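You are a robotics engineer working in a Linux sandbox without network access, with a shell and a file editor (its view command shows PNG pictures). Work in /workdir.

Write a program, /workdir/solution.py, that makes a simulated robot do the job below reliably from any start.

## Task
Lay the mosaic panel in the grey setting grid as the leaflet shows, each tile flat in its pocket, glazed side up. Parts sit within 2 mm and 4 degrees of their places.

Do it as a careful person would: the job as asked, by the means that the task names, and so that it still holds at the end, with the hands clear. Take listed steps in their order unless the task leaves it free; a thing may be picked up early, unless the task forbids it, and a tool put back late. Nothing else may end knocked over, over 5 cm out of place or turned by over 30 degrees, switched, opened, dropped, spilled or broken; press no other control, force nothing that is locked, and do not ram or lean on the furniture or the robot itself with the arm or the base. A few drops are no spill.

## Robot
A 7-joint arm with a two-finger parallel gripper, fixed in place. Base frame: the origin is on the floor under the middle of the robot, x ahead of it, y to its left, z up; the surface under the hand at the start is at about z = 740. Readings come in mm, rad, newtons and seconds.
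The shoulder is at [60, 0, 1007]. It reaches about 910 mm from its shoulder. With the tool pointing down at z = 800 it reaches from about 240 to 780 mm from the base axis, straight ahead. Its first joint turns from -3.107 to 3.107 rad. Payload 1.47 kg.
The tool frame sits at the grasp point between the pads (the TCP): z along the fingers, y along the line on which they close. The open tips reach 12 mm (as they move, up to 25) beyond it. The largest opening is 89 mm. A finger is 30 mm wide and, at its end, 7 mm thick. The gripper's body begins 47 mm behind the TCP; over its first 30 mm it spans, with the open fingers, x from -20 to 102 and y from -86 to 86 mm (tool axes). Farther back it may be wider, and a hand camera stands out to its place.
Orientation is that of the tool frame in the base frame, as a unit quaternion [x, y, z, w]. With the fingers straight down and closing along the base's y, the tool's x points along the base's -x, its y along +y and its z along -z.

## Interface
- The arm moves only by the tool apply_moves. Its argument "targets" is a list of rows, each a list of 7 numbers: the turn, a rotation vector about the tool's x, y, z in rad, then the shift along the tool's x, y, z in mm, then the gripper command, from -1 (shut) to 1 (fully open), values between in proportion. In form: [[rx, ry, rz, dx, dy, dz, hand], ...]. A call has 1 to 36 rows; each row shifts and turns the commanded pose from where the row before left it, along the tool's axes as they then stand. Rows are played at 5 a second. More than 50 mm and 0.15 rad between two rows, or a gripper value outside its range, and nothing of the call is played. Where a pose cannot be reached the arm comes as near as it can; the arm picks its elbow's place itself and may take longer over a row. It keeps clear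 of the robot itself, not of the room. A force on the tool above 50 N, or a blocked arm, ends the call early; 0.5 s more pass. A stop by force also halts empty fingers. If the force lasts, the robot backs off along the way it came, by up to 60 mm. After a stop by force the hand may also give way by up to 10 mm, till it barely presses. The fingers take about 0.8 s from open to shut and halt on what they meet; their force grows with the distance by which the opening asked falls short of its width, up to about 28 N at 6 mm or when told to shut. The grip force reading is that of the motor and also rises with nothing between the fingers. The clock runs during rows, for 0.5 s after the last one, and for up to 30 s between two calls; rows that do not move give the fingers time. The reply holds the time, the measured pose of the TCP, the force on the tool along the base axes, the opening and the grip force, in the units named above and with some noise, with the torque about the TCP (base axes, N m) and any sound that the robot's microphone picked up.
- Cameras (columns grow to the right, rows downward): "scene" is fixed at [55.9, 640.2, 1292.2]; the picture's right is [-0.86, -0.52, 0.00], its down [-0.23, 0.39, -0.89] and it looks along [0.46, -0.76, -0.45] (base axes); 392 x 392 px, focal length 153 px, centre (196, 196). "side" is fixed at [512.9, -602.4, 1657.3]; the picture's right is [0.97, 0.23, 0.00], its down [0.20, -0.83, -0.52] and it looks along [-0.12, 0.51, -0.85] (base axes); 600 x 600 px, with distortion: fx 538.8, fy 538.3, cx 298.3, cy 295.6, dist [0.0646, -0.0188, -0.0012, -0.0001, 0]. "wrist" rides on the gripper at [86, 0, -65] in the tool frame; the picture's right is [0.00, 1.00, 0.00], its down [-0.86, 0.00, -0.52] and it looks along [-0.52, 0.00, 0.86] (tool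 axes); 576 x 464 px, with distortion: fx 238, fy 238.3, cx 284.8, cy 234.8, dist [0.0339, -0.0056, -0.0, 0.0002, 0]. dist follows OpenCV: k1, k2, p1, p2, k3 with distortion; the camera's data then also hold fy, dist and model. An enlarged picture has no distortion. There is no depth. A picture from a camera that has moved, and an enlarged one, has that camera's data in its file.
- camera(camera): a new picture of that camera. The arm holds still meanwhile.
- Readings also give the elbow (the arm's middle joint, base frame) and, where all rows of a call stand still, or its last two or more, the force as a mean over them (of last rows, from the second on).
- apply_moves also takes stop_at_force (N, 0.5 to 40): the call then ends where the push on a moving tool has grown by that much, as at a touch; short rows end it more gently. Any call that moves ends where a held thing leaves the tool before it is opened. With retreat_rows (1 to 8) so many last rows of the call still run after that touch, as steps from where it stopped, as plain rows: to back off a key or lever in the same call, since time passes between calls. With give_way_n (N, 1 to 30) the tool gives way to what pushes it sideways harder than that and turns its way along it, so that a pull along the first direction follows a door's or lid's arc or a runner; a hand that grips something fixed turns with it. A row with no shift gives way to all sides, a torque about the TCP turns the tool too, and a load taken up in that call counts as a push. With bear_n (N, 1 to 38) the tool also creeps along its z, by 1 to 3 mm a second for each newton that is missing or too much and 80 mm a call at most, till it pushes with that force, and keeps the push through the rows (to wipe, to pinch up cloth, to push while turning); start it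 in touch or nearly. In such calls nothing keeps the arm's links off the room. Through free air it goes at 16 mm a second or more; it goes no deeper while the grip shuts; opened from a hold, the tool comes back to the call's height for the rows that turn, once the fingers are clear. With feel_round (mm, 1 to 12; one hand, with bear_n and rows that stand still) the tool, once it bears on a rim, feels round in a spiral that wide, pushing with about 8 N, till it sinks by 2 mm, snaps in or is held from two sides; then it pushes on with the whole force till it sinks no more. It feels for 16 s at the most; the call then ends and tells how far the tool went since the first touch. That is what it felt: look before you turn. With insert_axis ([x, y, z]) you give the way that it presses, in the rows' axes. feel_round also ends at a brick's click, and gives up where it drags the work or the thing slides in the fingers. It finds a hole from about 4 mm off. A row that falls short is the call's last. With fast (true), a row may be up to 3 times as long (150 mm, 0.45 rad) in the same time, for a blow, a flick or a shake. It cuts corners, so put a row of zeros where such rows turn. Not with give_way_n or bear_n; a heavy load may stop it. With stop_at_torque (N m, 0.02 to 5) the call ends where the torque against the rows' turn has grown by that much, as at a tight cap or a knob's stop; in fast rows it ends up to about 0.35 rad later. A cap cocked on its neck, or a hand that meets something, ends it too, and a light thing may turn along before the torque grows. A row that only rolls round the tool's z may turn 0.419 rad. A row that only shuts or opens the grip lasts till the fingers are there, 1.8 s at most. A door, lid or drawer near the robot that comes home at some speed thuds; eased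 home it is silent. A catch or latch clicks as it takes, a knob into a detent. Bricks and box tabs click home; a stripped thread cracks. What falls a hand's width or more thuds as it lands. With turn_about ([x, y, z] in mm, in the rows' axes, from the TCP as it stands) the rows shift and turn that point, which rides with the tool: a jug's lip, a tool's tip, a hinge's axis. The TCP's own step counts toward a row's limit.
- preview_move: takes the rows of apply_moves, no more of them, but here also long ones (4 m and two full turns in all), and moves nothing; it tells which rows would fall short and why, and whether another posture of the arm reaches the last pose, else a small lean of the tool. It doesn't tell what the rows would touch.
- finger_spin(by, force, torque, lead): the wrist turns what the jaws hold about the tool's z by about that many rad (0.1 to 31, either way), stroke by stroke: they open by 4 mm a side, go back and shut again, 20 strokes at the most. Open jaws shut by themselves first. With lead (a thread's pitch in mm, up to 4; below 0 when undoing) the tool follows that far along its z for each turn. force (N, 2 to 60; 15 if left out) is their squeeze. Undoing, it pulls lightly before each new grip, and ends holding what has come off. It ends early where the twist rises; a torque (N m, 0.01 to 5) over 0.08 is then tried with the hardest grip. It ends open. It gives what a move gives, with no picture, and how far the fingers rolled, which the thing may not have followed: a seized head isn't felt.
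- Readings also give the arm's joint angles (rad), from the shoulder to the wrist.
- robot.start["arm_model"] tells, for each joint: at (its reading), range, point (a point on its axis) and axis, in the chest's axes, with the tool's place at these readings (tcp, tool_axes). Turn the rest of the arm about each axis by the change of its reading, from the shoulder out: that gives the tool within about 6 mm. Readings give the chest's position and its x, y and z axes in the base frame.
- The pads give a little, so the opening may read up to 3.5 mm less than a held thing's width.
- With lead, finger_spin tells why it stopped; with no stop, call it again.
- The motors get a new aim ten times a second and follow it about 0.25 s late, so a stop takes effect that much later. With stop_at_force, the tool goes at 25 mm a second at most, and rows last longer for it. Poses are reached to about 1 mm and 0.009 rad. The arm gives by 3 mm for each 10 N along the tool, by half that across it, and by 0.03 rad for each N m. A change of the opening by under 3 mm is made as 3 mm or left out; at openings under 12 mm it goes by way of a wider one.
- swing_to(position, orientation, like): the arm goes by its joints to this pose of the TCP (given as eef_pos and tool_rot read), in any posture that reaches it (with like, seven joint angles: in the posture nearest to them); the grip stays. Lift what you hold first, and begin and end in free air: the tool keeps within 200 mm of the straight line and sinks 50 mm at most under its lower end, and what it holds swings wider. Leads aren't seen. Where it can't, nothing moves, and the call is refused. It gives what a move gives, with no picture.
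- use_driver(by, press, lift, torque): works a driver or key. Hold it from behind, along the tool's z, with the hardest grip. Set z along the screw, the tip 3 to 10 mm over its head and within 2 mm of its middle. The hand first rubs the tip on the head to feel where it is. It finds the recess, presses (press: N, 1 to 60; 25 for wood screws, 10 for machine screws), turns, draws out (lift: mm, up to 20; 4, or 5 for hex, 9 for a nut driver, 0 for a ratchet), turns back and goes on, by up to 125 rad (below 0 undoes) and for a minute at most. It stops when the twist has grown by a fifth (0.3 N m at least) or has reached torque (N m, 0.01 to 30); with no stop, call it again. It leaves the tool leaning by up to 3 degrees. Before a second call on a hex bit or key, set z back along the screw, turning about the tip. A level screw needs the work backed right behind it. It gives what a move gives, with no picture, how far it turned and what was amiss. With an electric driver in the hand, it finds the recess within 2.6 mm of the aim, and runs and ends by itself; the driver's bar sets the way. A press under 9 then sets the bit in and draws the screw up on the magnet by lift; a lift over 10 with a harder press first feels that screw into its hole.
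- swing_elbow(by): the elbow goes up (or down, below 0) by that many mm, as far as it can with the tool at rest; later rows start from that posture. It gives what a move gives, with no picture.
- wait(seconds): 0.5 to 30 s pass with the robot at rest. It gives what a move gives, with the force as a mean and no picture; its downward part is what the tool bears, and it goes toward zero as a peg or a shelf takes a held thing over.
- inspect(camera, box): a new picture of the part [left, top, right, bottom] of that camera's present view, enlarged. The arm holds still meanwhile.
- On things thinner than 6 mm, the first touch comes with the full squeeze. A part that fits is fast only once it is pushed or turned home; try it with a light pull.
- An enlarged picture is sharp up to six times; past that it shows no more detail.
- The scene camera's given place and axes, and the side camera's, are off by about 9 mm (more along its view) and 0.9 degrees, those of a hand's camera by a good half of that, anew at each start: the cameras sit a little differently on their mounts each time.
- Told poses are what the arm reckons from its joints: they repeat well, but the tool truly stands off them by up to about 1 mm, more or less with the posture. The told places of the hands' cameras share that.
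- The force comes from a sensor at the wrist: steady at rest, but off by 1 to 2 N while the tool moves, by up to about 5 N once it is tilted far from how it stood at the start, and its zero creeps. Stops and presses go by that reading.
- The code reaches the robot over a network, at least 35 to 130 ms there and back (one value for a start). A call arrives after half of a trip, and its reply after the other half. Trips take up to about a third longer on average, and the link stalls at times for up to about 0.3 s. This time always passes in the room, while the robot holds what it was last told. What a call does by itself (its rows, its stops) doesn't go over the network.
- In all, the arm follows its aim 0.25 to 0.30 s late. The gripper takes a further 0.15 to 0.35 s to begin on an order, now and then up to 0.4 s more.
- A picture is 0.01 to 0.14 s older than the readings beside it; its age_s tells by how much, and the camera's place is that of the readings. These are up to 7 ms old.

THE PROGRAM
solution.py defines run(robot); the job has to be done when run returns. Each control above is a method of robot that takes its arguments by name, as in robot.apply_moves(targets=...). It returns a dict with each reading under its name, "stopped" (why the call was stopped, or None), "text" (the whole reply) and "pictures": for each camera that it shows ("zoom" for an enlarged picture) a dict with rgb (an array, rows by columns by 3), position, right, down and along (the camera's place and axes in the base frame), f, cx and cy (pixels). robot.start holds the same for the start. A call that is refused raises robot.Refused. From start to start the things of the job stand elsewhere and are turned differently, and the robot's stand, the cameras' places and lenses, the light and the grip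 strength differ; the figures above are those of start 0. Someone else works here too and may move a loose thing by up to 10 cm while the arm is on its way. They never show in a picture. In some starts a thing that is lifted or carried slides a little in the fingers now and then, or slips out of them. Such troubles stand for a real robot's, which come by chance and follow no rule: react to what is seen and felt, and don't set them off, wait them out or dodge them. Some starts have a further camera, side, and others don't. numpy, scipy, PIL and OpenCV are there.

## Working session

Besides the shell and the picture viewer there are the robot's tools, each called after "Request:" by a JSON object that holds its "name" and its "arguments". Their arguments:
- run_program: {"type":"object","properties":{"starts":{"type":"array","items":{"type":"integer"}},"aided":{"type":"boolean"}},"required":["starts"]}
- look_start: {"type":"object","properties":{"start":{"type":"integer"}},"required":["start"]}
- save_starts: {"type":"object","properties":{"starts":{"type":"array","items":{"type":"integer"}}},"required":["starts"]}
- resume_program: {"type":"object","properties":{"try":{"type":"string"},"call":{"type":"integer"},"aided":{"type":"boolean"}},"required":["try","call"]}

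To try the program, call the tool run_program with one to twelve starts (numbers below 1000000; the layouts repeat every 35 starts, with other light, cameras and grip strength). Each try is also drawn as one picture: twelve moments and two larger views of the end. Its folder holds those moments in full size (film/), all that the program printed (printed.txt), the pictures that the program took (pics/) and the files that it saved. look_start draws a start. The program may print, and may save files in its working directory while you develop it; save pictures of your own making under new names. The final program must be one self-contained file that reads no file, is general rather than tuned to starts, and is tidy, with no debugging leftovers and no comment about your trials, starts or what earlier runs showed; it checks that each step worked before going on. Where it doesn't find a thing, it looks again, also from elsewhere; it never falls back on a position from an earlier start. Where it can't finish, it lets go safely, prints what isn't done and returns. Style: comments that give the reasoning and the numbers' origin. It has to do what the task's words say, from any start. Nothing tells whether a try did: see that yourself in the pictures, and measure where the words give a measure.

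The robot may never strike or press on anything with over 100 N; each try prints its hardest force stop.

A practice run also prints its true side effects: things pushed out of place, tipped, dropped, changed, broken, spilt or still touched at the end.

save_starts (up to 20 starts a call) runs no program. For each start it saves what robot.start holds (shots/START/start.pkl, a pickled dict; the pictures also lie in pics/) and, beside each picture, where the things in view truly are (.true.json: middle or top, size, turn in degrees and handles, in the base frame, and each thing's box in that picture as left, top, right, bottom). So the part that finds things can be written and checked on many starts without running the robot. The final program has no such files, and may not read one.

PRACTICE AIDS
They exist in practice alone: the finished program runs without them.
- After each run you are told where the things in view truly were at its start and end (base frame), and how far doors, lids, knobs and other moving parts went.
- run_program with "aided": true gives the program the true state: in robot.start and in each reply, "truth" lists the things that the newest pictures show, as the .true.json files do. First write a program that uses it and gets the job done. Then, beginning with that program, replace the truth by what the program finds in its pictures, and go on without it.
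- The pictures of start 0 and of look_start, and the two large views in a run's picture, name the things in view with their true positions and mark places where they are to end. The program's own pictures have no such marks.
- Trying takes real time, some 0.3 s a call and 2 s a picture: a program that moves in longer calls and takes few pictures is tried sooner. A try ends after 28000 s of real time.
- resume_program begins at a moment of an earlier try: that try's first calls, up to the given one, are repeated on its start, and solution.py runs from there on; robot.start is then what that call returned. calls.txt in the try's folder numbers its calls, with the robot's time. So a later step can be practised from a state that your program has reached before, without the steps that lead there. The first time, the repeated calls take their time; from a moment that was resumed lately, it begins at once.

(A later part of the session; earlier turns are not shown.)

Request:
{"name": "run_program", "arguments": {"starts": [140,141,142,143,144,145,146,147,148,149,150,151]}}

```text
start 140: the program ran to its end; ended at 589 s after 435 calls; force stops 0; side effects: none; picture: runs/022_start140/film.png
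truly, at the start (base frame, mm): green border strip middle [573.0, -402.0, 746.0], turned -84.0 degrees; white half tile middle [352.0, -181.0, 746.0], turned -108.0 degrees; green border strip middle [321.0, 109.0, 746.0], turned 123.0 degrees; yellow half tile middle [613.0, -309.0, 746.0], turned -162.0 degrees; white square tile middle [369.0, 215.0, 746.0], turned 77.0 degrees; grey half tile middle [417.0, -473.0, 746.0], turned 0.0 degrees; blue half tile middle [380.0, 309.0, 746.0], turned 93.0 degrees; grey half tile middle [590.0, -41.0, 746.0], turned -35.0 degrees; blue square tile middle [407.0, -253.0, 746.0], turned 10.0 degrees; yellow square tile middle [475.0, -180.0, 746.0], turned -94.0 degrees; yellow square tile middle [620.0, 376.0, 746.0], turned 104.0 degrees; blue square tile middle [616.0, 65.0, 746.0], turned -49.0 degrees; grey half tile middle [493.0, 284.0, 746.0], turned -34.0 degrees; blue half tile middle [471.0, 212.0, 746.0], turned 81.0 degrees; grey half tile middle [472.0, 449.0, 746.0], turned -77.0 degrees; white square tile middle [334.0, -52.0, 746.0], turned -102.0 degrees
truly, at the end (base frame, mm): green border strip middle [400.0, -78.0, 758.0], turned -90.0 degrees; white half tile middle [400.0, 0.0, 758.0], turned -90.0 degrees; green border strip middle [400.0, 78.0, 758.0], turned 90.0 degrees; yellow half tile middle [439.0, -117.0, 758.0], turned -179.0 degrees; white square tile middle [491.0, 78.0, 758.0], turned 90.0 degrees; grey half tile middle [426.0, -26.0, 758.0], turned 90.0 degrees; blue half tile middle [504.0, -26.0, 758.0], turned 90.0 degrees; grey half tile middle [504.0, 26.0, 758.0], turned -91.0 degrees; blue square tile middle [439.0, 104.0, 758.0], turned 90.0 degrees; yellow square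 tile middle [465.0, 26.0, 758.0], turned -90.0 degrees; yellow square tile middle [465.0, -26.0, 758.0], turned 90.0 degrees; blue square tile middle [491.0, -104.0, 758.0], turned -90.0 degrees; grey half tile middle [491.0, -65.0, 758.0], turned 0.0 degrees; blue half tile middle [426.0, 26.0, 758.0], turned 90.0 degrees; grey half tile middle [439.0, 65.0, 758.0], turned -179.0 degrees; white square tile middle [439.0, -78.0, 758.0], turned -90.0 degrees
All 20 tiles lie flat in their pockets.

start 141: the program ran to its end; ended at 709 s after 520 calls; force stops 0; side effects: none; picture: runs/022_start141/film.png
truly, at the start (base frame, mm): green border strip middle [854.0, 153.0, 746.0], turned -17.0 degrees; white half tile middle [383.0, 180.0, 746.0], turned -44.0 degrees; green border strip middle [377.0, 523.0, 746.0], turned 157.0 degrees; yellow half tile middle [638.0, 13.0, 746.0], turned -30.0 degrees; white square tile middle [216.0, 446.0, 746.0], turned -116.0 degrees; grey half tile middle [745.0, -97.0, 746.0], turned 63.0 degrees; blue half tile middle [291.0, 360.0, 746.0], turned 79.0 degrees; grey half tile middle [764.0, 76.0, 746.0], turned -123.0 degrees; blue square tile middle [853.0, 20.0, 746.0], turned 136.0 degrees; yellow square tile middle [625.0, -74.0, 746.0], turned -27.0 degrees; yellow square tile middle [511.0, 404.0, 746.0], turned -30.0 degrees; blue square tile middle [423.0, 605.0, 746.0], turned -61.0 degrees; grey half tile middle [196.0, 316.0, 746.0], turned -100.0 degrees; blue half tile middle [291.0, 219.0, 746.0], turned -65.0 degrees; grey half tile middle [276.0, 516.0, 746.0], turned -157.0 degrees; white square tile middle [546.0, -10.0, 746.0], turned -157.0 degrees
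truly, at the end (base frame, mm): green border strip middle [479.0, 157.0, 758.0], turned -45.0 degrees; white half tile middle [516.0, 304.0, 758.0], turned -44.0 degrees; green border strip middle [572.0, 249.0, 758.0], turned 135.0 degrees; yellow half tile middle [406.0, 360.0, 758.0], turned 45.0 degrees; white square tile middle [507.0, 185.0, 758.0], turned -135.0 degrees; grey half tile middle [461.0, 213.0, 758.0], turned 135.0 degrees; blue half tile middle [516.0, 267.0, 758.0], turned 134.0 degrees; grey half tile middle [405.0, 286.0, 758.0], turned -134.0 degrees; blue square tile middle [562.0, 203.0, 758.0], turned 135.0 degrees; yellow square tile middle [489.0, 240.0, 758.0], turned 45.0 degrees; yellow square tile middle [452.0, 277.0, 758.0], turned -45.0 degrees; blue square tile middle [378.0, 313.0, 758.0], turned -44.0 degrees; grey half tile middle [479.0, 304.0, 758.0], turned -44.0 degrees; blue half tile middle [424.0, 249.0, 758.0], turned -45.0 degrees; grey half tile middle [534.0, 231.0, 758.0], turned -135.0 degrees; white square tile middle [434.0, 332.0, 758.0], turned -135.0 degrees
All 20 tiles lie flat in their pockets.

start 142: the program ran to its end; ended at 755 s after 533 calls; force stops 0; side effects: none; picture: runs/022_start142/film.png
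truly, at the start (base frame, mm): green border strip middle [486.0, 420.0, 746.0], turned -62.0 degrees; white half tile middle [633.0, 216.0, 746.0], turned 110.0 degrees; green border strip middle [190.0, 809.0, 746.0], turned -163.0 degrees; yellow half tile middle [535.0, 48.0, 746.0], turned -16.0 degrees; white square tile middle [187.0, 496.0, 746.0], turned 168.0 degrees; grey half tile middle [376.0, 148.0, 746.0], turned -135.0 degrees; blue half tile middle [238.0, 604.0, 746.0], turned -43.0 degrees; grey half tile middle [536.0, 194.0, 746.0], turned -107.0 degrees; blue square tile middle [812.0, 281.0, 746.0], turned -21.0 degrees; yellow square tile middle [570.0, 121.0, 746.0], turned -40.0 degrees; yellow square tile middle [305.0, 753.0, 746.0], turned 107.0 degrees; blue square tile middle [394.0, 541.0, 746.0], turned -115.0 degrees; grey half tile middle [79.0, 485.0, 746.0], turned 156.0 degrees; blue half tile middle [334.0, 492.0, 746.0], turned 52.0 degrees; grey half tile middle [118.0, 409.0, 746.0], turned 142.0 degrees; white square tile middle [448.0, 117.0, 746.0], turned -148.0 degrees
truly, at the end (base frame, mm): green border strip middle [390.0, 431.0, 758.0], turned -45.0 degrees; white half tile middle [354.0, 283.0, 758.0], turned 135.0 degrees; green border strip middle [409.0, 228.0, 758.0], turned 135.0 degrees; yellow half tile middle [464.0, 228.0, 758.0], turned 44.0 degrees; white square tile middle [363.0, 402.0, 758.0], turned 135.0 degrees; grey half tile middle [335.0, 356.0, 758.0], turned -135.0 degrees; blue half tile middle [353.0, 319.0, 758.0], turned -45.0 degrees; grey half tile middle [463.0, 302.0, 758.0], turned -135.0 degrees; blue square tile middle [307.0, 384.0, 758.0], turned 45.0 degrees; yellow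 square tile middle [381.0, 347.0, 758.0], turned -45.0 degrees; yellow square tile middle [418.0, 311.0, 758.0], turned 45.0 degrees; blue square tile middle [492.0, 274.0, 758.0], turned -135.0 degrees; grey half tile middle [390.0, 283.0, 758.0], turned 135.0 degrees; blue half tile middle [446.0, 338.0, 758.0], turned -45.0 degrees; grey half tile middle [409.0, 374.0, 758.0], turned 135.0 degrees; white square tile middle [437.0, 256.0, 758.0], turned -135.0 degrees
All 20 tiles lie flat in their pockets.

start 143: the program ran to its end; ended at 702 s after 494 calls; force stops 0; side effects: none; picture: runs/022_start143/film.png
truly, at the start (base frame, mm): green border strip middle [275.0, -215.0, 746.0], turned -51.0 degrees; white half tile middle [411.0, -476.0, 746.0], turned -5.0 degrees; green border strip middle [463.0, 248.0, 746.0], turned -78.0 degrees; yellow half tile middle [372.0, -413.0, 746.0], turned 50.0 degrees; white square tile middle [319.0, 261.0, 746.0], turned -5.0 degrees; grey half tile middle [320.0, -340.0, 746.0], turned -93.0 degrees; blue half tile middle [542.0, 58.0, 746.0], turned 83.0 degrees; grey half tile middle [278.0, 3.0, 746.0], turned 133.0 degrees; blue square tile middle [498.0, -290.0, 746.0], turned -77.0 degrees; yellow square tile middle [376.0, -244.0, 746.0], turned -174.0 degrees; yellow square tile middle [447.0, 423.0, 746.0], turned -29.0 degrees; blue square tile middle [539.0, 317.0, 746.0], turned 86.0 degrees; grey half tile middle [283.0, 170.0, 746.0], turned -90.0 degrees; blue half tile middle [279.0, 395.0, 746.0], turned -20.0 degrees; grey half tile middle [376.0, 207.0, 746.0], turned 0.0 degrees; white square tile middle [550.0, -183.0, 746.0], turned -83.0 degrees
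truly, at the end (base frame, mm): green border strip middle [350.0, 78.0, 758.0], turned 90.0 degrees; white half tile middle [350.0, 0.0, 758.0], turned 90.0 degrees; green border strip middle [480.0, -79.0, 758.0], turned -90.0 degrees; yellow half tile middle [389.0, -118.0, 758.0], turned 180.0 degrees; white square tile middle [441.0, 78.0, 758.0], turned 0.0 degrees; grey half tile middle [376.0, -26.0, 758.0], turned -91.0 degrees; blue half tile middle [454.0, -26.0, 758.0], turned 90.0 degrees; grey half tile middle [440.0, -65.0, 758.0], turned 180.0 degrees; blue square tile middle [441.0, -104.0, 758.0], turned -90.0 degrees; yellow square tile middle [415.0, 26.0, 758.0], turned -90.0 degrees; yellow square tile middle [415.0, -26.0, 758.0], turned -90.0 degrees; blue square tile middle [389.0, 104.0, 758.0], turned 0.0 degrees; grey half tile middle [389.0, 65.0, 758.0], turned -180.0 degrees; blue half tile middle [376.0, 26.0, 758.0], turned -90.0 degrees; grey half tile middle [454.0, 26.0, 758.0], turned -91.0 degrees; white square tile middle [389.0, -78.0, 758.0], turned -90.0 degrees
All 20 tiles lie flat in their pockets.

start 144: the program ran to its end; ended at 733 s after 536 calls; force stops 0; side effects: none; picture: runs/022_start144/film.png
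truly, at the start (base frame, mm): green border strip middle [468.0, 109.0, 746.0], turned 169.0 degrees; white half tile middle [768.0, 298.0, 746.0], turned 93.0 degrees; green border strip middle [451.0, 454.0, 746.0], turned 137.0 degrees; yellow half tile middle [584.0, 158.0, 746.0], turned -107.0 degrees; white square tile middle [274.0, 423.0, 746.0], turned -30.0 degrees; grey half tile middle [781.0, -1.0, 746.0], turned -131.0 degrees; blue half tile middle [101.0, 432.0, 746.0], turned -178.0 degrees; grey half tile middle [573.0, -63.0, 746.0], turned -131.0 degrees; blue square tile middle [591.0, 70.0, 746.0], turned 117.0 degrees; yellow square tile middle [783.0, 143.0, 746.0], turned 64.0 degrees; yellow square tile middle [162.0, 375.0, 746.0], turned -145.0 degrees; blue square tile middle [305.0, 248.0, 746.0], turned 45.0 degrees; grey half tile middle [97.0, 612.0, 746.0], turned 101.0 degrees; blue half tile middle [348.0, 167.0, 746.0], turned -127.0 degrees; grey half tile middle [229.0, 279.0, 746.0], turned 18.0 degrees; white square tile middle [827.0, 354.0, 746.0], turned -177.0 degrees
truly, at the end (base frame, mm): green border strip middle [444.0, 193.0, 758.0], turned 135.0 degrees; white half tile middle [389.0, 248.0, 758.0], turned 135.0 degrees; green border strip middle [334.0, 303.0, 758.0], turned 135.0 degrees; yellow half tile middle [371.0, 395.0, 758.0], turned -135.0 degrees; white square tile middle [398.0, 367.0, 758.0], turned -45.0 degrees; grey half tile middle [426.0, 248.0, 758.0], turned -45.0 degrees; blue half tile middle [389.0, 284.0, 758.0], turned 136.0 degrees; grey half tile middle [499.0, 266.0, 758.0], turned -134.0 degrees; blue square tile middle [343.0, 349.0, 758.0], turned 135.0 degrees; yellow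 square tile middle [453.0, 275.0, 758.0], turned 45.0 degrees; yellow square tile middle [417.0, 312.0, 758.0], turned -135.0 degrees; blue square tile middle [527.0, 238.0, 758.0], turned 45.0 degrees; grey half tile middle [370.0, 321.0, 758.0], turned 46.0 degrees; blue half tile middle [481.0, 303.0, 758.0], turned -45.0 degrees; grey half tile middle [444.0, 339.0, 758.0], turned -45.0 degrees; white square tile middle [472.0, 221.0, 758.0], turned -135.0 degrees
All 20 tiles lie flat in their pockets.

start 145: the program ran to its end; ended at 678 s after 508 calls; force stops 0; side effects: none; picture: runs/022_start145/film.png
truly, at the start (base frame, mm): green border strip middle [337.0, -132.0, 746.0], turned -118.0 degrees; white half tile middle [387.0, -369.0, 746.0], turned 19.0 degrees; green border strip middle [460.0, 262.0, 746.0], turned -18.0 degrees; yellow half tile middle [593.0, -47.0, 746.0], turned 173.0 degrees; white square tile middle [519.0, 149.0, 746.0], turned -173.0 degrees; grey half tile middle [600.0, -112.0, 746.0], turned -144.0 degrees; blue half tile middle [658.0, 213.0, 746.0], turned 150.0 degrees; grey half tile middle [516.0, -428.0, 746.0], turned 26.0 degrees; blue square tile middle [719.0, -363.0, 746.0], turned -67.0 degrees; yellow square tile middle [520.0, -244.0, 746.0], turned -111.0 degrees; yellow square tile middle [329.0, 11.0, 746.0], turned 140.0 degrees; blue square tile middle [334.0, 151.0, 746.0], turned -174.0 degrees; grey half tile middle [512.0, 429.0, 746.0], turned 139.0 degrees; blue half tile middle [427.0, 133.0, 746.0], turned -31.0 degrees; grey half tile middle [359.0, 318.0, 746.0], turned -70.0 degrees; white square tile middle [420.0, -279.0, 746.0], turned -116.0 degrees
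truly, at the end (base frame, mm): green border strip middle [530.0, 28.0, 758.0], turned -90.0 degrees; white half tile middle [530.0, -50.0, 758.0], turned 90.0 degrees; green border strip middle [400.0, -128.0, 758.0], turned -90.0 degrees; yellow half tile middle [491.0, 67.0, 758.0], turned -180.0 degrees; white square tile middle [491.0, 28.0, 758.0], turned -180.0 degrees; grey half tile middle [504.0, -24.0, 758.0], turned -90.0 degrees; blue half tile middle [426.0, -25.0, 758.0], turned 90.0 degrees; grey half tile middle [491.0, -115.0, 758.0], turned -1.0 degrees; blue square tile middle [439.0, 54.0, 758.0], turned 0.0 degrees; yellow square tile middle [465.0, -24.0, 758.0], turned -91.0 degrees; yellow square tile middle [465.0, -76.0, 758.0], turned 90.0 degrees; blue square tile middle [491.0, -154.0, 758.0], turned 180.0 degrees; grey half tile middle [426.0, -76.0, 758.0], turned 90.0 degrees; blue half tile middle [504.0, -76.0, 758.0], turned -90.0 degrees; grey half tile middle [439.0, 15.0, 758.0], turned 180.0 degrees; white square tile middle [439.0, -128.0, 758.0], turned -90.0 degrees
All 20 tiles lie flat in their pockets.

start 146: the program ran to its end; ended at 681 s after 504 calls; force stops 0; side effects: none; picture: runs/022_start146/film.png
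truly, at the start (base frame, mm): green border strip middle [447.0, -426.0, 746.0], turned -73.0 degrees; white half tile middle [306.0, -161.0, 746.0], turned -128.0 degrees; green border strip middle [662.0, 276.0, 746.0], turned 72.0 degrees; yellow half tile middle [484.0, -335.0, 746.0], turned 92.0 degrees; white square tile middle [521.0, 442.0, 746.0], turned 173.0 degrees; grey half tile middle [662.0, -471.0, 746.0], turned 45.0 degrees; blue half tile middle [510.0, 228.0, 746.0], turned 44.0 degrees; grey half tile middle [384.0, -178.0, 746.0], turned -48.0 degrees; blue square tile middle [547.0, -234.0, 746.0], turned -58.0 degrees; yellow square tile middle [347.0, -294.0, 746.0], turned 47.0 degrees; yellow square tile middle [531.0, 334.0, 746.0], turned 133.0 degrees; blue square tile middle [398.0, 460.0, 746.0], turned -49.0 degrees; grey half tile middle [663.0, 410.0, 746.0], turned -164.0 degrees; blue half tile middle [399.0, 204.0, 746.0], turned -86.0 degrees; grey half tile middle [362.0, 362.0, 746.0], turned -2.0 degrees; white square tile middle [588.0, -56.0, 746.0], turned 173.0 degrees
truly, at the end (base frame, mm): green border strip middle [530.0, 78.0, 758.0], turned -90.0 degrees; white half tile middle [400.0, 0.0, 758.0], turned -90.0 degrees; green border strip middle [530.0, -78.0, 758.0], turned 90.0 degrees; yellow half tile middle [491.0, 117.0, 758.0], turned -179.0 degrees; white square tile middle [439.0, -78.0, 758.0], turned 90.0 degrees; grey half tile middle [426.0, -26.0, 758.0], turned 90.0 degrees; blue half tile middle [504.0, -26.0, 758.0], turned 90.0 degrees; grey half tile middle [504.0, 26.0, 758.0], turned -89.0 degrees; blue square tile middle [491.0, -104.0, 758.0], turned -90.0 degrees; yellow square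 tile middle [465.0, 26.0, 758.0], turned 90.0 degrees; yellow square tile middle [465.0, -26.0, 758.0], turned 90.0 degrees; blue square tile middle [439.0, 104.0, 758.0], turned -90.0 degrees; grey half tile middle [439.0, 65.0, 758.0], turned -179.0 degrees; blue half tile middle [426.0, 26.0, 758.0], turned -90.0 degrees; grey half tile middle [491.0, -65.0, 758.0], turned 1.0 degrees; white square tile middle [491.0, 78.0, 758.0], turned -179.0 degrees
All 20 tiles lie flat in their pockets.

start 147: the program ran to its end; ended at 592 s after 472 calls; force stops 0; side effects: none; picture: runs/022_start147/film.png
truly, at the start (base frame, mm): green border strip middle [528.0, -164.0, 746.0], turned -87.0 degrees; white half tile middle [541.0, -369.0, 746.0], turned 124.0 degrees; green border strip middle [525.0, 190.0, 746.0], turned 113.0 degrees; yellow half tile middle [421.0, -445.0, 746.0], turned -16.0 degrees; white square tile middle [704.0, 294.0, 746.0], turned 127.0 degrees; grey half tile middle [276.0, -275.0, 746.0], turned 98.0 degrees; blue half tile middle [271.0, 193.0, 746.0], turned 26.0 degrees; grey half tile middle [408.0, -335.0, 746.0], turned 21.0 degrees; blue square tile middle [478.0, -272.0, 746.0], turned -88.0 degrees; yellow square tile middle [618.0, -332.0, 746.0], turned 119.0 degrees; yellow square tile middle [551.0, -16.0, 746.0], turned 164.0 degrees; blue square tile middle [403.0, 207.0, 746.0], turned -62.0 degrees; grey half tile middle [282.0, 249.0, 746.0], turned 5.0 degrees; blue half tile middle [249.0, 67.0, 746.0], turned -97.0 degrees; grey half tile middle [585.0, 381.0, 746.0], turned 44.0 degrees; white square tile middle [362.0, -220.0, 746.0], turned 91.0 degrees
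truly, at the end (base frame, mm): green border strip middle [480.0, -78.0, 758.0], turned -90.0 degrees; white half tile middle [350.0, 0.0, 758.0], turned 90.0 degrees; green border strip middle [350.0, 78.0, 758.0], turned 90.0 degrees; yellow half tile middle [389.0, -117.0, 758.0], turned 0.0 degrees; white square tile middle [441.0, 78.0, 758.0], turned 90.0 degrees; grey half tile middle [441.0, -65.0, 758.0], turned -180.0 degrees; blue half tile middle [376.0, 26.0, 758.0], turned -89.0 degrees; grey half tile middle [389.0, 65.0, 758.0], turned 1.0 degrees; blue square tile middle [441.0, -104.0, 758.0], turned -90.0 degrees; yellow square tile middle [415.0, -26.0, 758.0], turned -180.0 degrees; yellow square tile middle [415.0, 26.0, 758.0], turned -180.0 degrees; blue square tile middle [389.0, 104.0, 758.0], turned -90.0 degrees; grey half tile middle [376.0, -26.0, 758.0], turned -90.0 degrees; blue half tile middle [454.0, -26.0, 758.0], turned -90.0 degrees; grey half tile middle [454.0, 26.0, 758.0], turned 90.0 degrees; white square tile middle [389.0, -78.0, 758.0], turned 90.0 degrees
All 20 tiles lie flat in their pockets.

start 148: the program ran to its end; ended at 780 s after 557 calls; force stops 0; side effects: none; picture: runs/022_start148/film.png
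truly, at the start (base frame, mm): green border strip middle [509.0, -584.0, 746.0], turned -27.0 degrees; white half tile middle [606.0, -298.0, 746.0], turned -71.0 degrees; green border strip middle [590.0, 134.0, 746.0], turned -77.0 degrees; yellow half tile middle [545.0, -317.0, 746.0], turned 56.0 degrees; white square tile middle [689.0, 183.0, 746.0], turned -106.0 degrees; grey half tile middle [384.0, -371.0, 746.0], turned -26.0 degrees; blue half tile middle [620.0, -97.0, 746.0], turned -124.0 degrees; grey half tile middle [346.0, -298.0, 746.0], turned 155.0 degrees; blue square tile middle [365.0, -494.0, 746.0], turned -36.0 degrees; yellow square tile middle [608.0, -462.0, 746.0], turned -40.0 degrees; yellow square tile middle [365.0, 112.0, 746.0], turned -125.0 degrees; blue square tile middle [527.0, 324.0, 746.0], turned -57.0 degrees; grey half tile middle [451.0, 142.0, 746.0], turned 106.0 degrees; blue half tile middle [719.0, 272.0, 746.0], turned 17.0 degrees; grey half tile middle [320.0, -63.0, 746.0], turned -15.0 degrees; white square tile middle [511.0, -458.0, 746.0], turned 39.0 degrees
truly, at the end (base frame, mm): green border strip middle [400.0, -178.0, 758.0], turned -90.0 degrees; white half tile middle [530.0, -100.0, 758.0], turned -90.0 degrees; green border strip middle [530.0, -22.0, 758.0], turned -90.0 degrees; yellow half tile middle [491.0, 17.0, 758.0], turned 1.0 degrees; white square tile middle [491.0, -22.0, 758.0], turned -89.0 degrees; grey half tile middle [426.0, -126.0, 758.0], turned 89.0 degrees; blue half tile middle [504.0, -126.0, 758.0], turned -90.0 degrees; grey half tile middle [439.0, -35.0, 758.0], turned 180.0 degrees; blue square tile middle [491.0, -204.0, 758.0], turned 0.0 degrees; yellow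 square tile middle [465.0, -126.0, 758.0], turned 0.0 degrees; yellow square tile middle [465.0, -74.0, 758.0], turned 180.0 degrees; blue square tile middle [439.0, 4.0, 758.0], turned -90.0 degrees; grey half tile middle [504.0, -75.0, 758.0], turned 90.0 degrees; blue half tile middle [426.0, -74.0, 758.0], turned -90.0 degrees; grey half tile middle [491.0, -165.0, 758.0], turned 0.0 degrees; white square tile middle [439.0, -178.0, 758.0], turned 90.0 degrees
All 20 tiles lie flat in their pockets.

start 149: the program ran to its end; ended at 735 s after 519 calls; force stops 0; side effects: none; picture: runs/022_start149/film.png
truly, at the start (base frame, mm): green border strip middle [647.0, 333.0, 746.0], turned -23.0 degrees; white half tile middle [632.0, 121.0, 746.0], turned 156.0 degrees; green border strip middle [355.0, 664.0, 746.0], turned -30.0 degrees; yellow half tile middle [582.0, 427.0, 746.0], turned -16.0 degrees; white square tile middle [136.0, 556.0, 746.0], turned 21.0 degrees; grey half tile middle [552.0, 235.0, 746.0], turned -130.0 degrees; blue half tile middle [300.0, 604.0, 746.0], turned 137.0 degrees; grey half tile middle [325.0, 270.0, 746.0], turned -57.0 degrees; blue square tile middle [751.0, 45.0, 746.0], turned -113.0 degrees; yellow square tile middle [563.0, 35.0, 746.0], turned 65.0 degrees; yellow square tile middle [28.0, 685.0, 746.0], turned 109.0 degrees; blue square tile middle [461.0, 529.0, 746.0], turned -153.0 degrees; grey half tile middle [240.0, 487.0, 746.0], turned 54.0 degrees; blue half tile middle [233.0, 363.0, 746.0], turned 96.0 degrees; grey half tile middle [72.0, 482.0, 746.0], turned -124.0 degrees; white square tile middle [438.0, 160.0, 746.0], turned 139.0 degrees
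truly, at the end (base frame, mm): green border strip middle [501.0, 391.0, 758.0], turned -45.0 degrees; white half tile middle [446.0, 446.0, 758.0], turned 135.0 degrees; green border strip middle [299.0, 409.0, 758.0], turned -45.0 degrees; yellow half tile middle [335.0, 500.0, 758.0], turned 45.0 degrees; white square tile middle [363.0, 473.0, 758.0], turned -45.0 degrees; grey half tile middle [390.0, 354.0, 758.0], turned -46.0 degrees; blue half tile middle [445.0, 409.0, 758.0], turned 134.0 degrees; grey half tile middle [464.0, 372.0, 758.0], turned -136.0 degrees; blue square tile middle [492.0, 345.0, 758.0], turned -45.0 degrees; yellow square tile middle [381.0, 418.0, 758.0], turned 135.0 degrees; yellow square tile middle [418.0, 381.0, 758.0], turned 45.0 degrees; blue square tile middle [308.0, 455.0, 758.0], turned -135.0 degrees; grey half tile middle [408.0, 445.0, 758.0], turned -45.0 degrees; blue half tile middle [353.0, 391.0, 758.0], turned 135.0 degrees; grey half tile middle [335.0, 428.0, 758.0], turned -135.0 degrees; white square tile middle [436.0, 326.0, 758.0], turned 136.0 degrees
All 20 tiles lie flat in their pockets.

start 150: the program ran to its end; ended at 798 s after 599 calls; force stops 0; side effects: none; picture: runs/022_start150/film.png
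truly, at the start (base frame, mm): green border strip middle [605.0, -332.0, 746.0], turned -105.0 degrees; white half tile middle [441.0, -238.0, 746.0], turned -25.0 degrees; green border strip middle [703.0, 407.0, 746.0], turned -64.0 degrees; yellow half tile middle [397.0, -420.0, 746.0], turned 137.0 degrees; white square tile middle [389.0, 415.0, 746.0], turned -134.0 degrees; grey half tile middle [609.0, -234.0, 746.0], turned -115.0 degrees; blue half tile middle [366.0, 302.0, 746.0], turned 106.0 degrees; grey half tile middle [736.0, -369.0, 746.0], turned -149.0 degrees; blue square tile middle [372.0, -138.0, 746.0], turned -27.0 degrees; yellow square tile middle [451.0, -315.0, 746.0], turned 165.0 degrees; yellow square tile middle [645.0, -99.0, 746.0], turned -35.0 degrees; blue square tile middle [660.0, 81.0, 746.0], turned 96.0 degrees; grey half tile middle [345.0, 145.0, 746.0], turned -48.0 degrees; blue half tile middle [665.0, 15.0, 746.0], turned -154.0 degrees; grey half tile middle [779.0, 274.0, 746.0], turned -20.0 degrees; white square tile middle [393.0, -508.0, 746.0], turned -151.0 degrees
truly, at the end (base frame, mm): green border strip middle [580.0, -128.0, 758.0], turned -90.0 degrees; white half tile middle [450.0, -50.0, 758.0], turned -90.0 degrees; green border strip middle [450.0, -128.0, 758.0], turned -90.0 degrees; yellow half tile middle [541.0, 67.0, 758.0], turned -180.0 degrees; white square tile middle [542.0, 28.0, 758.0], turned 180.0 degrees; grey half tile middle [541.0, -116.0, 758.0], turned -180.0 degrees; blue half tile middle [476.0, -24.0, 758.0], turned 90.0 degrees; grey half tile middle [476.0, -76.0, 758.0], turned -90.0 degrees; blue square tile middle [541.0, -154.0, 758.0], turned 0.0 degrees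; yellow square tile middle [515.0, -76.0, 758.0], turned 180.0 degrees; yellow square tile middle [515.0, -24.0, 758.0], turned 0.0 degrees; blue square tile middle [489.0, 54.0, 758.0], turned 90.0 degrees; grey half tile middle [554.0, -24.0, 758.0], turned -90.0 degrees; blue half tile middle [554.0, -76.0, 758.0], turned -90.0 degrees; grey half tile middle [489.0, 15.0, 758.0], turned -1.0 degrees; white square tile middle [489.0, -128.0, 758.0], turned -90.0 degrees
All 20 tiles lie flat in their pockets.

start 151: the program ran to its end; ended at 690 s after 514 calls; force stops 0; side effects: none; picture: runs/022_start151/film.png
truly, at the start (base frame, mm): green border strip middle [507.0, -542.0, 746.0], turned 156.0 degrees; white half tile middle [510.0, -403.0, 746.0], turned 169.0 degrees; green border strip middle [589.0, -37.0, 746.0], turned 65.0 degrees; yellow half tile middle [325.0, -365.0, 746.0], turned -72.0 degrees; white square tile middle [427.0, 298.0, 746.0], turned 165.0 degrees; grey half tile middle [322.0, -283.0, 746.0], turned -4.0 degrees; blue half tile middle [286.0, 26.0, 746.0], turned 121.0 degrees; grey half tile middle [730.0, -320.0, 746.0], turned -53.0 degrees; blue square tile middle [654.0, -476.0, 746.0], turned -25.0 degrees; yellow square tile middle [353.0, -446.0, 746.0], turned 79.0 degrees; yellow square tile middle [435.0, 123.0, 746.0], turned -85.0 degrees; blue square tile middle [297.0, 275.0, 746.0], turned -6.0 degrees; grey half tile middle [248.0, -68.0, 746.0], turned -134.0 degrees; blue half tile middle [258.0, -210.0, 746.0], turned -152.0 degrees; grey half tile middle [262.0, 206.0, 746.0], turned -158.0 degrees; white square tile middle [551.0, -191.0, 746.0], turned -168.0 degrees
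truly, at the end (base frame, mm): green border strip middle [480.0, -22.0, 758.0], turned -90.0 degrees; white half tile middle [350.0, -100.0, 758.0], turned -90.0 degrees; green border strip middle [480.0, -179.0, 758.0], turned 90.0 degrees; yellow half tile middle [389.0, -217.0, 758.0], turned 0.0 degrees; white square tile middle [389.0, -178.0, 758.0], turned 90.0 degrees; grey half tile middle [441.0, -165.0, 758.0], turned 0.0 degrees; blue half tile middle [454.0, -126.0, 758.0], turned 90.0 degrees; grey half tile middle [376.0, -126.0, 758.0], turned -90.0 degrees; blue square tile middle [389.0, 4.0, 758.0], turned -1.0 degrees; yellow square tile middle [415.0, -74.0, 758.0], turned 90.0 degrees; yellow square tile middle [415.0, -126.0, 758.0], turned -90.0 degrees; blue square tile middle [441.0, -204.0, 758.0], turned -90.0 degrees; grey half tile middle [454.0, -74.0, 758.0], turned -89.0 degrees; blue half tile middle [376.0, -74.0, 758.0], turned -89.0 degrees; grey half tile middle [389.0, -35.0, 758.0], turned -179.0 degrees; white square tile middle [441.0, -22.0, 758.0], turned -180.0 degrees
All 20 tiles lie flat in their pockets.
```

```bash
cd /workdir; ls; ls dev; ls runs | tail -30; cat dev/build.sh; wc -l solution.py dev/p*.py
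```

```text
__pycache__
dev
pics
runs
shots
solution.py
start0
a.png
b.png
base.py
brief.sh
build.sh
cam.py
col.py
core.py
lay.py
lib.py
m2.py
m3.py
mock.py
mont.py
ov.py
p1_base.py
p2_see.py
p3_arm.py
p4_job.py
p9_dev.py
replay.py
ribs.py
s0.png
s18.png
s27.png
s9.png
show.py
stat1.py
stat2.py
t1.py
t10.py
t11.py
t12.py
t13.py
t14.py
t2.py
t3.py
t4.py
t5.py
t6.py
t7.py
t8.py
t9.py
w0.png
w18.png
w27.png
w9.png
x_all.py
x_both.py
x_drift.py
x_drop.py
x_exp.py
x_flip.py
x_probe.py
x_survey.py
x_veer.py
020_start103
020_start104
020_start73
020_start77
020_start80
020_start81
020_start84
020_start90
020_start92
020_start97
021_start102
021_start106
021_start109
021_start113
021_start118
021_start122
021_start128
021_start131
022_start140
022_start141
022_start142
022_start143
022_start144
022_start145
022_start146
022_start147
022_start148
022_start149
022_start150
022_start151
#!/bin/sh
cd /workdir
cat dev/p1_base.py dev/p2_see.py dev/p3_arm.py dev/p4_job.py > dev/lib.py
if [ "$1" = final ]; then cp dev/lib.py solution.py; else cat dev/lib.py dev/p9_dev.py $1 > solution.py; fi
python3 -m py_compile solution.py && wc -l dev/lib.py
  1735 solution.py
   334 dev/p1_base.py
   504 dev/p2_see.py
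   135 dev/p3_arm.py
   649 dev/p4_job.py
   113 dev/p9_dev.py
  3470 total
```

```bash
cd /workdir; cat dev/p1_base.py dev/p3_arm.py
```

```text
"""Lay the mosaic panel in its setting grid, in the leaflet's order.

Only the wrist camera is used.  Its mount is calibrated on the grid's ribs, the
table is surveyed from above, and each tile is looked at again before the grasp
and in the hand over its pocket.  Tiles that are out of reach or too near the
plate are first slid clear under a fingertip.

The joints between laid tiles are 3 mm and a finger is 7 mm thick, so a tile is
let go with the fingertips just over its neighbours, and the tapered ribs guide
it down the rest of the way.  The fingers then feel whether it lies flat, and
nudge it in if it rests on a rib.  A tile that has slipped is searched for,
turned over if need be, and laid before the next one is fetched.

Lengths are in mm, angles in rad, forces in N, all in the robot's base frame.
"""
import itertools
import math
from collections import Counter, namedtuple

import cv2
import numpy as np
from scipy.ndimage import gaussian_filter1d, maximum_filter, maximum_filter1d
from scipy.optimize import least_squares
from scipy.spatial.transform import Rotation

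# ------------------------------------------------------------------ the work

# The leaflet's steps 2 to 6 (step 1 is the empty grid), as (colour, column, row,
# columns, rows) in its view from above: row 0 is the farthest from the robot.
STEPS = (
    (("green", 0, 0, 4, 1), ("white", 4, 0, 2, 1), ("green", 6, 0, 4, 1)),
    (("yellow", 0, 1, 1, 2), ("white", 1, 1, 2, 2), ("grey", 3, 1, 2, 1),
     ("blue", 5, 1, 2, 1), ("grey", 7, 1, 1, 2), ("blue", 8, 1, 2, 2)),
    (("yellow", 3, 2, 2, 2), ("yellow", 5, 2, 2, 2)),
    (("blue", 0, 3, 2, 2), ("grey", 2, 3, 1, 2), ("blue", 3, 4, 2, 1),
     ("grey", 5, 4, 2, 1), ("white", 7, 3, 2, 2), ("yellow", 9, 3, 1, 2)),
    (("green", 0, 5, 4, 1), ("white", 4, 5, 2, 1), ("green", 6, 5, 4, 1)),
)
COLUMNS, ROWS = 10, 6
CLAY = "clay"       # the colour of every tile's underside; top and edges are glazed

# Sizes of the parts, measured by touch and in close pictures.
TABLE_Z = 740.0
PITCH, JOINT, THICK = 26.0, 3.0, 12.0   # tiles are 23, 49 or 101 long
EDGE_RADIUS = 1.4                       # rounding of a tile's edges
PLATE_HALF = (143.0, 91.0, 6.0)         # the plate is as thick as a tile
RIB_HEIGHT = 4.5                        # ribs taper from 2 mm to 0.5 mm at the top
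BOARD_WIDTH, BOARD_HEIGHT, BOARD_SLOPE = 434.0, 310.0, math.radians(60)   # the leaflet
TOP_Z = TABLE_Z + THICK                 # top of a loose tile, and floor of a pocket

# ------------------------------------------------------------------ the robot

SHOULDER = np.array([60.0, 0.0, 1007.0])
# From the arm model: shoulder to wrist is 649 when stretched (some is kept in hand),
# and the wrist lies 247 behind the TCP and 76 off the tool's axis.
ARM_LENGTH, WRIST_BACK, WRIST_ASIDE = 642.0, 247.0, 76.0
UPRIGHT_REACH = 700.0       # 649 + 76 from the shoulder's axis, less room to correct
NEAREST_REACH = 190.0       # the tool points down from 240 off the base's axis
MAX_ROLL = 2.6              # the last joint ends 3.05 either side of "camera outward"
FULL_OPENING = 88.8
FINGER_HALF_WIDTH, FINGER_THICK = 15.0, 8.5     # 7 at the very end, thicker above
# How far the tips stand beyond the TCP at each opening, found by touching the table.
TIP_OPENINGS = (0.0, 24.0, 36.0, 49.0, 58.0, 70.0, 89.0)
TIP_LENGTHS = (24.4, 25.4, 24.7, 23.1, 21.4, 18.5, 12.3)

GRIP_DEPTH = 9.0            # most of a tile's side for a sure hold, the tips still 3 off the table
LOOK_Z = 830.0              # TCP height of the empty hand: a tile shows clear of the fingers
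CARRY_Z = 806.0             # a carried tile clears laid ones by 14, and has little to fall
TOUCH_FORCE = 3.0           # above the 1 to 2 N error of the moving sensor
BUMP_FORCE = 6.0            # ends a descent that should meet nothing

UP = np.array([0.0, 0.0, 1.0])
HAND_DOWN = np.diag([1.0, -1.0, -1.0])  # the tool's axes, fingers down and camera ahead


class Trouble(Exception):
    """Something without which the job can't go on."""


# ------------------------------------------------------------------ geometry

def wrap(angle, period=2 * math.pi):
    return (angle + period / 2) % period - period / 2


def rot_z(angle):
    c, s = math.cos(angle), math.sin(angle)
    return np.array([[c, -s, 0.0], [s, c, 0.0], [0.0, 0.0, 1.0]])


def rot(vector):
    return Rotation.from_rotvec(vector).as_matrix()


def heading(angle):
    return np.array([math.cos(angle), math.sin(angle), 0.0])


def at_height(p, z):
    return np.array([p[0], p[1], z])


def gap(p, q):
    """Distance in plan."""
    return math.hypot(p[0] - q[0], p[1] - q[1])


def azimuth(p):
    return math.atan2(p[1] - SHOULDER[1], p[0] - SHOULDER[0])


def tip_length(opening):
    return float(np.interp(opening, TIP_OPENINGS, TIP_LENGTHS))


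class Pose(namedtuple("Pose", "p yaw lean", defaults=(0.0,))):
    """A tool pose: yaw is the bearing of the camera's side, lean tips the fingers that way."""

    @classmethod
    def of(cls, p, axes):
        return cls(p, math.atan2(axes[0, 1], -axes[1, 1]), math.atan2(axes[2, 0], -axes[2, 2]))

    @property
    def axes(self):
        return rot_z(self.yaw) @ rot([0.0, -self.lean, 0.0]) @ HAND_DOWN

    @property
    def roll(self):
        """Yaw counted from straight outward, which is what the last joint has to supply."""
        return wrap(self.yaw - azimuth(self.p))

    def at(self, z):
        return self._replace(p=at_height(self.p, z))

    def drawn_in(self):
        """Upright, and at a distance from the robot where it can turn and lean any way."""
        reach = np.clip(gap(self.p, SHOULDER), 280.0, 580.0)
        return Pose(at_height(SHOULDER + reach * heading(azimuth(self.p)), self.p[2]), self.yaw)

    def through(self, way, stride):
        """Poses along straight lines through the way's, never turning through the last joint's stop."""
        poses, last = [], self
        for goal in way:
            turn = azimuth(goal.p) + goal.roll - azimuth(last.p) - last.roll
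            count = max(1, math.ceil(np.linalg.norm(goal.p - last.p) / stride),
                        math.ceil(math.hypot(turn, goal.lean - last.lean) / 0.13))    # rows turn 0.15 at most
            poses += [Pose(last.p + share * (goal.p - last.p), last.yaw + share * turn,
                           last.lean + share * (goal.lean - last.lean))
                      for share in np.arange(1, count + 1) / count]
            last = goal
        return poses

    def fingertip(self, opening=0.0):
        """The middle of the fingers' lowest edge."""
        edge = -FINGER_HALF_WIDTH * np.sign(self.lean)
        return self.p + self.axes @ (edge, 0.0, tip_length(opening))

    @classmethod
    def touching(cls, point, yaw, lean):
        """The pose that has the shut fingers' lowest edge on a point."""
        return cls(point - cls(np.zeros(3), yaw, lean).fingertip(), yaw, lean)

    def within_arm_length(self):
        z = self.axes[:, 2]
        d = self.p - WRIST_BACK * z - SHOULDER
        return math.hypot(d @ z, np.linalg.norm(d - z * (d @ z)) - WRIST_ASIDE) < ARM_LENGTH


class Box:
    """A block with its middle p, axes R and half sizes."""

    def __init__(self, p, R, half):
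        self.p, self.R, self.half = np.array(p, float), R, np.array(half, float)

    @property
    def yaw(self):
        return math.atan2(self.R[1, 0], self.R[0, 0])

    @property
    def tilt(self):
        return math.acos(min(1.0, abs(self.R[2, 2])))

    @property
    def top(self):
        return self.p[2] + self.half[2]

    def world(self, local):
        return np.asarray(local) @ self.R.T + self.p

    def local(self, world):
        return (np.asarray(world) - self.p) @ self.R

    def corners(self):
        return self.world(np.array(list(itertools.product((-1, 1), repeat=3))) * self.half)

    def outline(self):
        """Points round the footprint, under 8 mm apart so that no tile fits between."""
        a, b = self.half[:2]
        xs, ys = np.linspace(-a, a, int(a / 4) + 2), np.linspace(-b, b, int(b / 4) + 2)
        return self.world([(x, s * b, 0) for x in xs for s in (-1, 1)]
                          + [(s * a, y, 0) for y in ys for s in (-1, 1)])

    def distance(self, points):
        """Signed distance in plan from the footprint."""
        d = np.abs(((points - self.p) @ rot_z(self.yaw))[..., :2]) - self.half[:2]
        return np.linalg.norm(np.maximum(d, 0), axis=-1) + np.minimum(d.max(-1), 0)

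    def clearance(self, other):
        """Room between two footprints; below 0 where they overlap."""
        return min(self.distance(other.outline()).min(), other.distance(self.corners()).min(),
                   other.distance(self.p))

    def clear_of(self, others, room):
        reach = math.hypot(*self.half[:2]) + room
        return all(other.distance(self.p) > reach or self.clearance(other) > room for other in others)

    def hides(self, eye, points):
        """Which points lie behind or in this block, seen from the eye."""
        origin, ray = self.local(eye), (points - eye) @ self.R + 1e-9
        a, b = (-self.half - origin) / ray, (self.half - origin) / ray
        enter, leave = np.minimum(a, b).max(-1), np.maximum(a, b).min(-1)
        return (enter < leave) & (enter < 1) & (leave > 0)


class Tile(Box):
    """A tile as it lies: the colour and size of its top, with the length along its own x."""

    def __init__(self, colour, size, p, R, height=THICK):
        super().__init__(p, R, (size[0] / 2, size[1] / 2, height / 2))
        self.height = height        # more than THICK if it stands on an edge
        self.colour, self.size = colour, tuple(size)
        self.shade = math.inf       # darkest it has looked: glare only ever brightens
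        self.seen_in = None         # the newest view that showed it
        self.setbacks = 0

    @property
    def kind(self):
        return self.colour, self.size

    @property
    def glaze_up(self):
        return self.colour != CLAY and self.height == THICK

    @property
    def spare(self):
        """Extra room that its grasp needs: after failures, a different grasp or place is wanted."""
        return min(4.0 * max(self.setbacks - 1, 0), 12.0)

    @property
    def symmetry(self):
        return math.pi / 2 if self.size[0] == self.size[1] else math.pi

    def placed(self, p, R=None):
        return Tile(self.colour, self.size, p, self.R if R is None else R, self.height)


class Pocket:
    def __init__(self, colour, column, row, columns, rows):
        self.colour, self.cells = colour, (column, row, columns, rows)
        self.size = (max(columns, rows) * PITCH - JOINT, min(columns, rows) * PITCH - JOINT)
        self.kind = (colour, self.size)
        self.middle = np.array([(column + columns / 2 - COLUMNS / 2) * PITCH,
                                (ROWS / 2 - row - rows / 2) * PITCH, THICK / 2])
        self.turn = math.pi / 2 if rows > columns else 0.0

    def __str__(self):
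        return "the %s %.0f x %.0f tile at column %d, row %d" % (
            self.colour, *self.size, self.cells[0] + 1, self.cells[1] + 1)

    def tile(self, grid):
        """The tile as it should end up."""
        return Tile(self.colour, self.size, grid.world(self.middle), rot_z(grid.yaw + self.turn))


POCKETS = [Pocket(*entry) for step in STEPS for entry in step]
SIZES = {p.colour: {q.size for q in POCKETS if q.colour == p.colour} for p in POCKETS}
SIZES[CLAY] = {pocket.size for pocket in POCKETS}


def grid_at(x, y, z, yaw):
    """The plate, with its origin on the pockets' floor, x to the right and y away."""
    return Box((x, y, z), rot_z(yaw), PLATE_HALF)


def rib_pieces():
    """Middles (at the top) and normals of the ribs, cut into lengths of one pitch."""
    pieces = set()
    for pocket in POCKETS:
        column, row, columns, rows = pocket.cells
        pieces |= {(column + i + 0.5, r, 0, 1) for i in range(columns) for r in (row, row + rows)}
        pieces |= {(c, row + j + 0.5, 1, 0) for j in range(rows) for c in (column, column + columns)}
    a = np.array(sorted(pieces))
    middles = np.c_[(a[:, 0] - COLUMNS / 2) * PITCH, (ROWS / 2 - a[:, 1]) * PITCH,
                    np.full(len(a), RIB_HEIGHT)]
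    return middles, np.c_[a[:, 2:], np.zeros(len(a))]


RIB_MIDDLES, RIB_NORMALS = rib_pieces()


class Board:
    """The leaflet: a board that rises away from its lower edge, with a prop behind it."""

    def __init__(self, foot, yaw):
        self.foot, self.R = at_height(foot, TABLE_Z), rot_z(yaw)

    def corners(self):
        back, top = BOARD_HEIGHT * math.cos(BOARD_SLOPE), BOARD_HEIGHT * math.sin(BOARD_SLOPE)
        local = [(s * BOARD_WIDTH / 2, y, z) for s in (-1, 1) for y, z in ((0, 0), (back, top), (back, 0))]
        return np.array(local) @ self.R.T + self.foot

    def distance(self, points):
        """Distance from the board and all that lies behind it."""
        q = (points - self.foot) @ self.R
        d = np.stack([np.abs(q[..., 0]) - BOARD_WIDTH / 2,
                      q[..., 2] * math.cos(BOARD_SLOPE) - q[..., 1] * math.sin(BOARD_SLOPE),
                      q[..., 2] - BOARD_HEIGHT * math.sin(BOARD_SLOPE)], -1)
        return np.hypot(np.maximum(d[..., 0], 0), np.maximum(d[..., 1:].max(-1), 0)) \
            + np.minimum(d.max(-1), 0)

    def hand_clearance(self, pose, opening):
        """Room round the hand, taken as balls (x, y, z, radius in the tool's frame)."""
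        y = opening / 2
        balls = np.array([(0, s * (y + dy), z, r) for s in (-1, 1)
                          for dy, z, r in ((3, 15, 17), (10, -15, 22), (15, -55, 27))]
                         + [(0, 0, -z, 55) for z in (90, 140, 190, 240, 290)]
                         + [(-48, 0, -95, 32), (86, 0, -66, 26)], float)
        return (self.distance(balls[:, :3] @ pose.axes.T + pose.p) - balls[:, 3]).min()

    def in_front(self, pose):
        """The pose drawn back to where the hand (110 in radius) can turn freely."""
        depth = (pose.p - self.foot) @ self.R[:, 1] + 125.0
        return pose._replace(p=pose.p - max(depth, 0.0) * self.R[:, 1])



# ------------------------------------------------------------------ moving the arm

def plan_error(points, wanted):
    return float(np.linalg.norm((points - wanted)[:, :2], axis=1).max())


class Arm:
    """Moves the tool through poses and keeps the newest readings."""

    def __init__(self, robot):
        self.robot, self.mount = robot, np.zeros(6)
        self.height_error = self.camera_error = 0.0     # by which the told heights are too great
        self.note(robot.start)
        self.opening = self.width       # as last asked for

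    def note(self, reply, goal=None):
        self.reply = reply
        self.p = np.array(reply["eef_pos"], float) - self.height_error * UP
        self.R = Rotation.from_quat(reply["tool_rot"]).as_matrix()
        self.pose = Pose.of(self.p, self.R)
        self.elbow, self.force = np.array(reply["elbow"], float), np.linalg.norm(reply["ft_force"])
        self.width, self.stopped = reply["width"], reply.get("stopped")
        self.arrived = goal is not None and not self.stopped and np.linalg.norm(self.p - goal.p) < 4
        # Rows count from the commanded pose, round which the true one scatters by about
        # 0.6 mm: trusting a reading by half follows drift without chasing the scatter.
        self.aim = self.p, self.R
        if self.arrived:
            turn = Rotation.from_matrix(self.R @ goal.axes.T).as_rotvec()
            self.aim = goal.p + (self.p - goal.p) / 2, rot(turn / 2) @ goal.axes

    def correct_height(self, error, camera_too=True):
        self.height_error += error
        self.camera_error += error * camera_too
        self.note(self.reply)

    def grip(self):
        return float(np.clip(2 * self.opening / FULL_OPENING - 1, -1, 1))

    def rows(self, poses):
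        p, R = self.aim
        rows = []
        for pose in poses:
            turn = Rotation.from_matrix(R.T @ pose.axes).as_rotvec()
            rows.append([*map(float, turn), *map(float, R.T @ (pose.p - p)), self.grip()])
            p, R = pose.p, pose.axes
        return rows

    def go(self, *way, stride=40.0, **options):
        """Straight lines through the poses; tells whether the last was reached."""
        poses = Pose.of(*self.aim).through(way, stride)
        for first in range(0, len(poses), 36):
            part = poses[first:first + 36]
            self.note(self.robot.apply_moves(targets=self.rows(part), **options), part[-1])
            if not self.arrived:
                break
        return self.arrived

    def can_go(self, *way):
        poses = Pose.of(*self.aim).through(way, 40.0)
        poses = poses[::-math.ceil(len(poses) / 36)][::-1]      # a preview takes longer rows
        return not self.robot.preview_move(targets=self.rows(poses)).get("would fall short")

    def raise_elbow(self):
        """Undoes the elbow's sideways drift, which would use up the last joint's range."""
        wrist = self.p - WRIST_BACK * self.R[:, 2]
        if abs((self.elbow - SHOULDER) @ heading(azimuth(wrist) + math.pi / 2)) > 70:
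            try:
                self.note(self.robot.swing_elbow(by=300), Pose.of(*self.aim))
            except self.robot.Refused:
                pass

    def swing(self, pose):
        """By the joints, into the elbow-up posture that has the last joint mid-range."""
        try:
            reply = self.robot.swing_to(
                position=[float(v) for v in pose.p],
                orientation=[float(v) for v in Rotation.from_matrix(pose.axes).as_quat()],
                like=[azimuth(pose.p), -0.2, 0.0, 1.7, 0.0, 1.3, -pose.roll])
        except self.robot.Refused:
            return False
        self.note(reply, pose)
        return self.arrived

    def settle(self, pose, points):
        """Lands on a pose again and again, till these points of the tool are within 0.5 mm.

        The motors ignore corrections under a millimetre, so each landing starts with a hop.
        """
        for attempt in range(8):
            if not self.arrived or self.force > BUMP_FORCE:
                break
            error = plan_error(points @ self.R.T + self.p, points @ pose.axes.T + pose.p)
            if max(error, 0.7 * abs(self.p[2] - pose.p[2])) < 0.5 + 0.06 * attempt:
                return True
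            hop = pose.at(pose.p[2] + 3)
            self.go(hop, hop, pose)
        return False

    def open_to(self, opening):
        self.opening = opening
        self.note(self.robot.apply_moves(targets=[[0.0] * 6 + [self.grip()]]), Pose.of(*self.aim))

    def touch(self, pose):
        """Lowers the shut fingers onto a top expected at a pose; gives how much higher it is, or None."""
        self.opening = 0.0
        z = pose.p[2]
        if self.go(pose.at(z + THICK + 3), stride=10.0):
            self.go(pose.at(z - 7), stride=1.2, stop_at_force=TOUCH_FORCE)     # 6 mm/s: a light touch
            if self.stopped:
                return self.p[2] - z
        return None

    def drag(self, pose):
        """After a touch, draws the fingers to a pose, bearing down with 5 N."""
        here, down = Pose.of(*self.aim), [float(v) for v in self.R.T @ -UP]
        # Rows that stand still let the push build up, or the pads would slide over the tile.
        self.go(here, here, here, pose.at(here.p[2]), stride=6.0, bear_n=5, insert_axis=down)

    def fingers(self):
        """The fingers as blocks that thicken toward the hand, for what they hide in a picture."""
        tip, inner = tip_length(self.width), self.width / 2
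        return [Box(self.p + self.R @ (0, side * (inner + thick / 2 + 0.3), tip - start - length / 2), self.R,
                    (FINGER_HALF_WIDTH + 1, thick / 2, length / 2 + 0.5))
                for side in (-1, 1) for start, length, thick in ((0, 13, 9), (13, 35, 18), (48, 40, 40))]

    def look(self, box=None):
        """A wrist picture, or an enlarged part of one."""
        if box is None:
            picture = self.robot.camera(camera="wrist")["pictures"]["wrist"]
        else:
            picture = self.robot.inspect(camera="wrist", box=list(box))["pictures"]["zoom"]
        position = np.array(picture["position"]) - self.camera_error * UP
        return View({**picture, "position": position}, self.mount, self.fingers())
```

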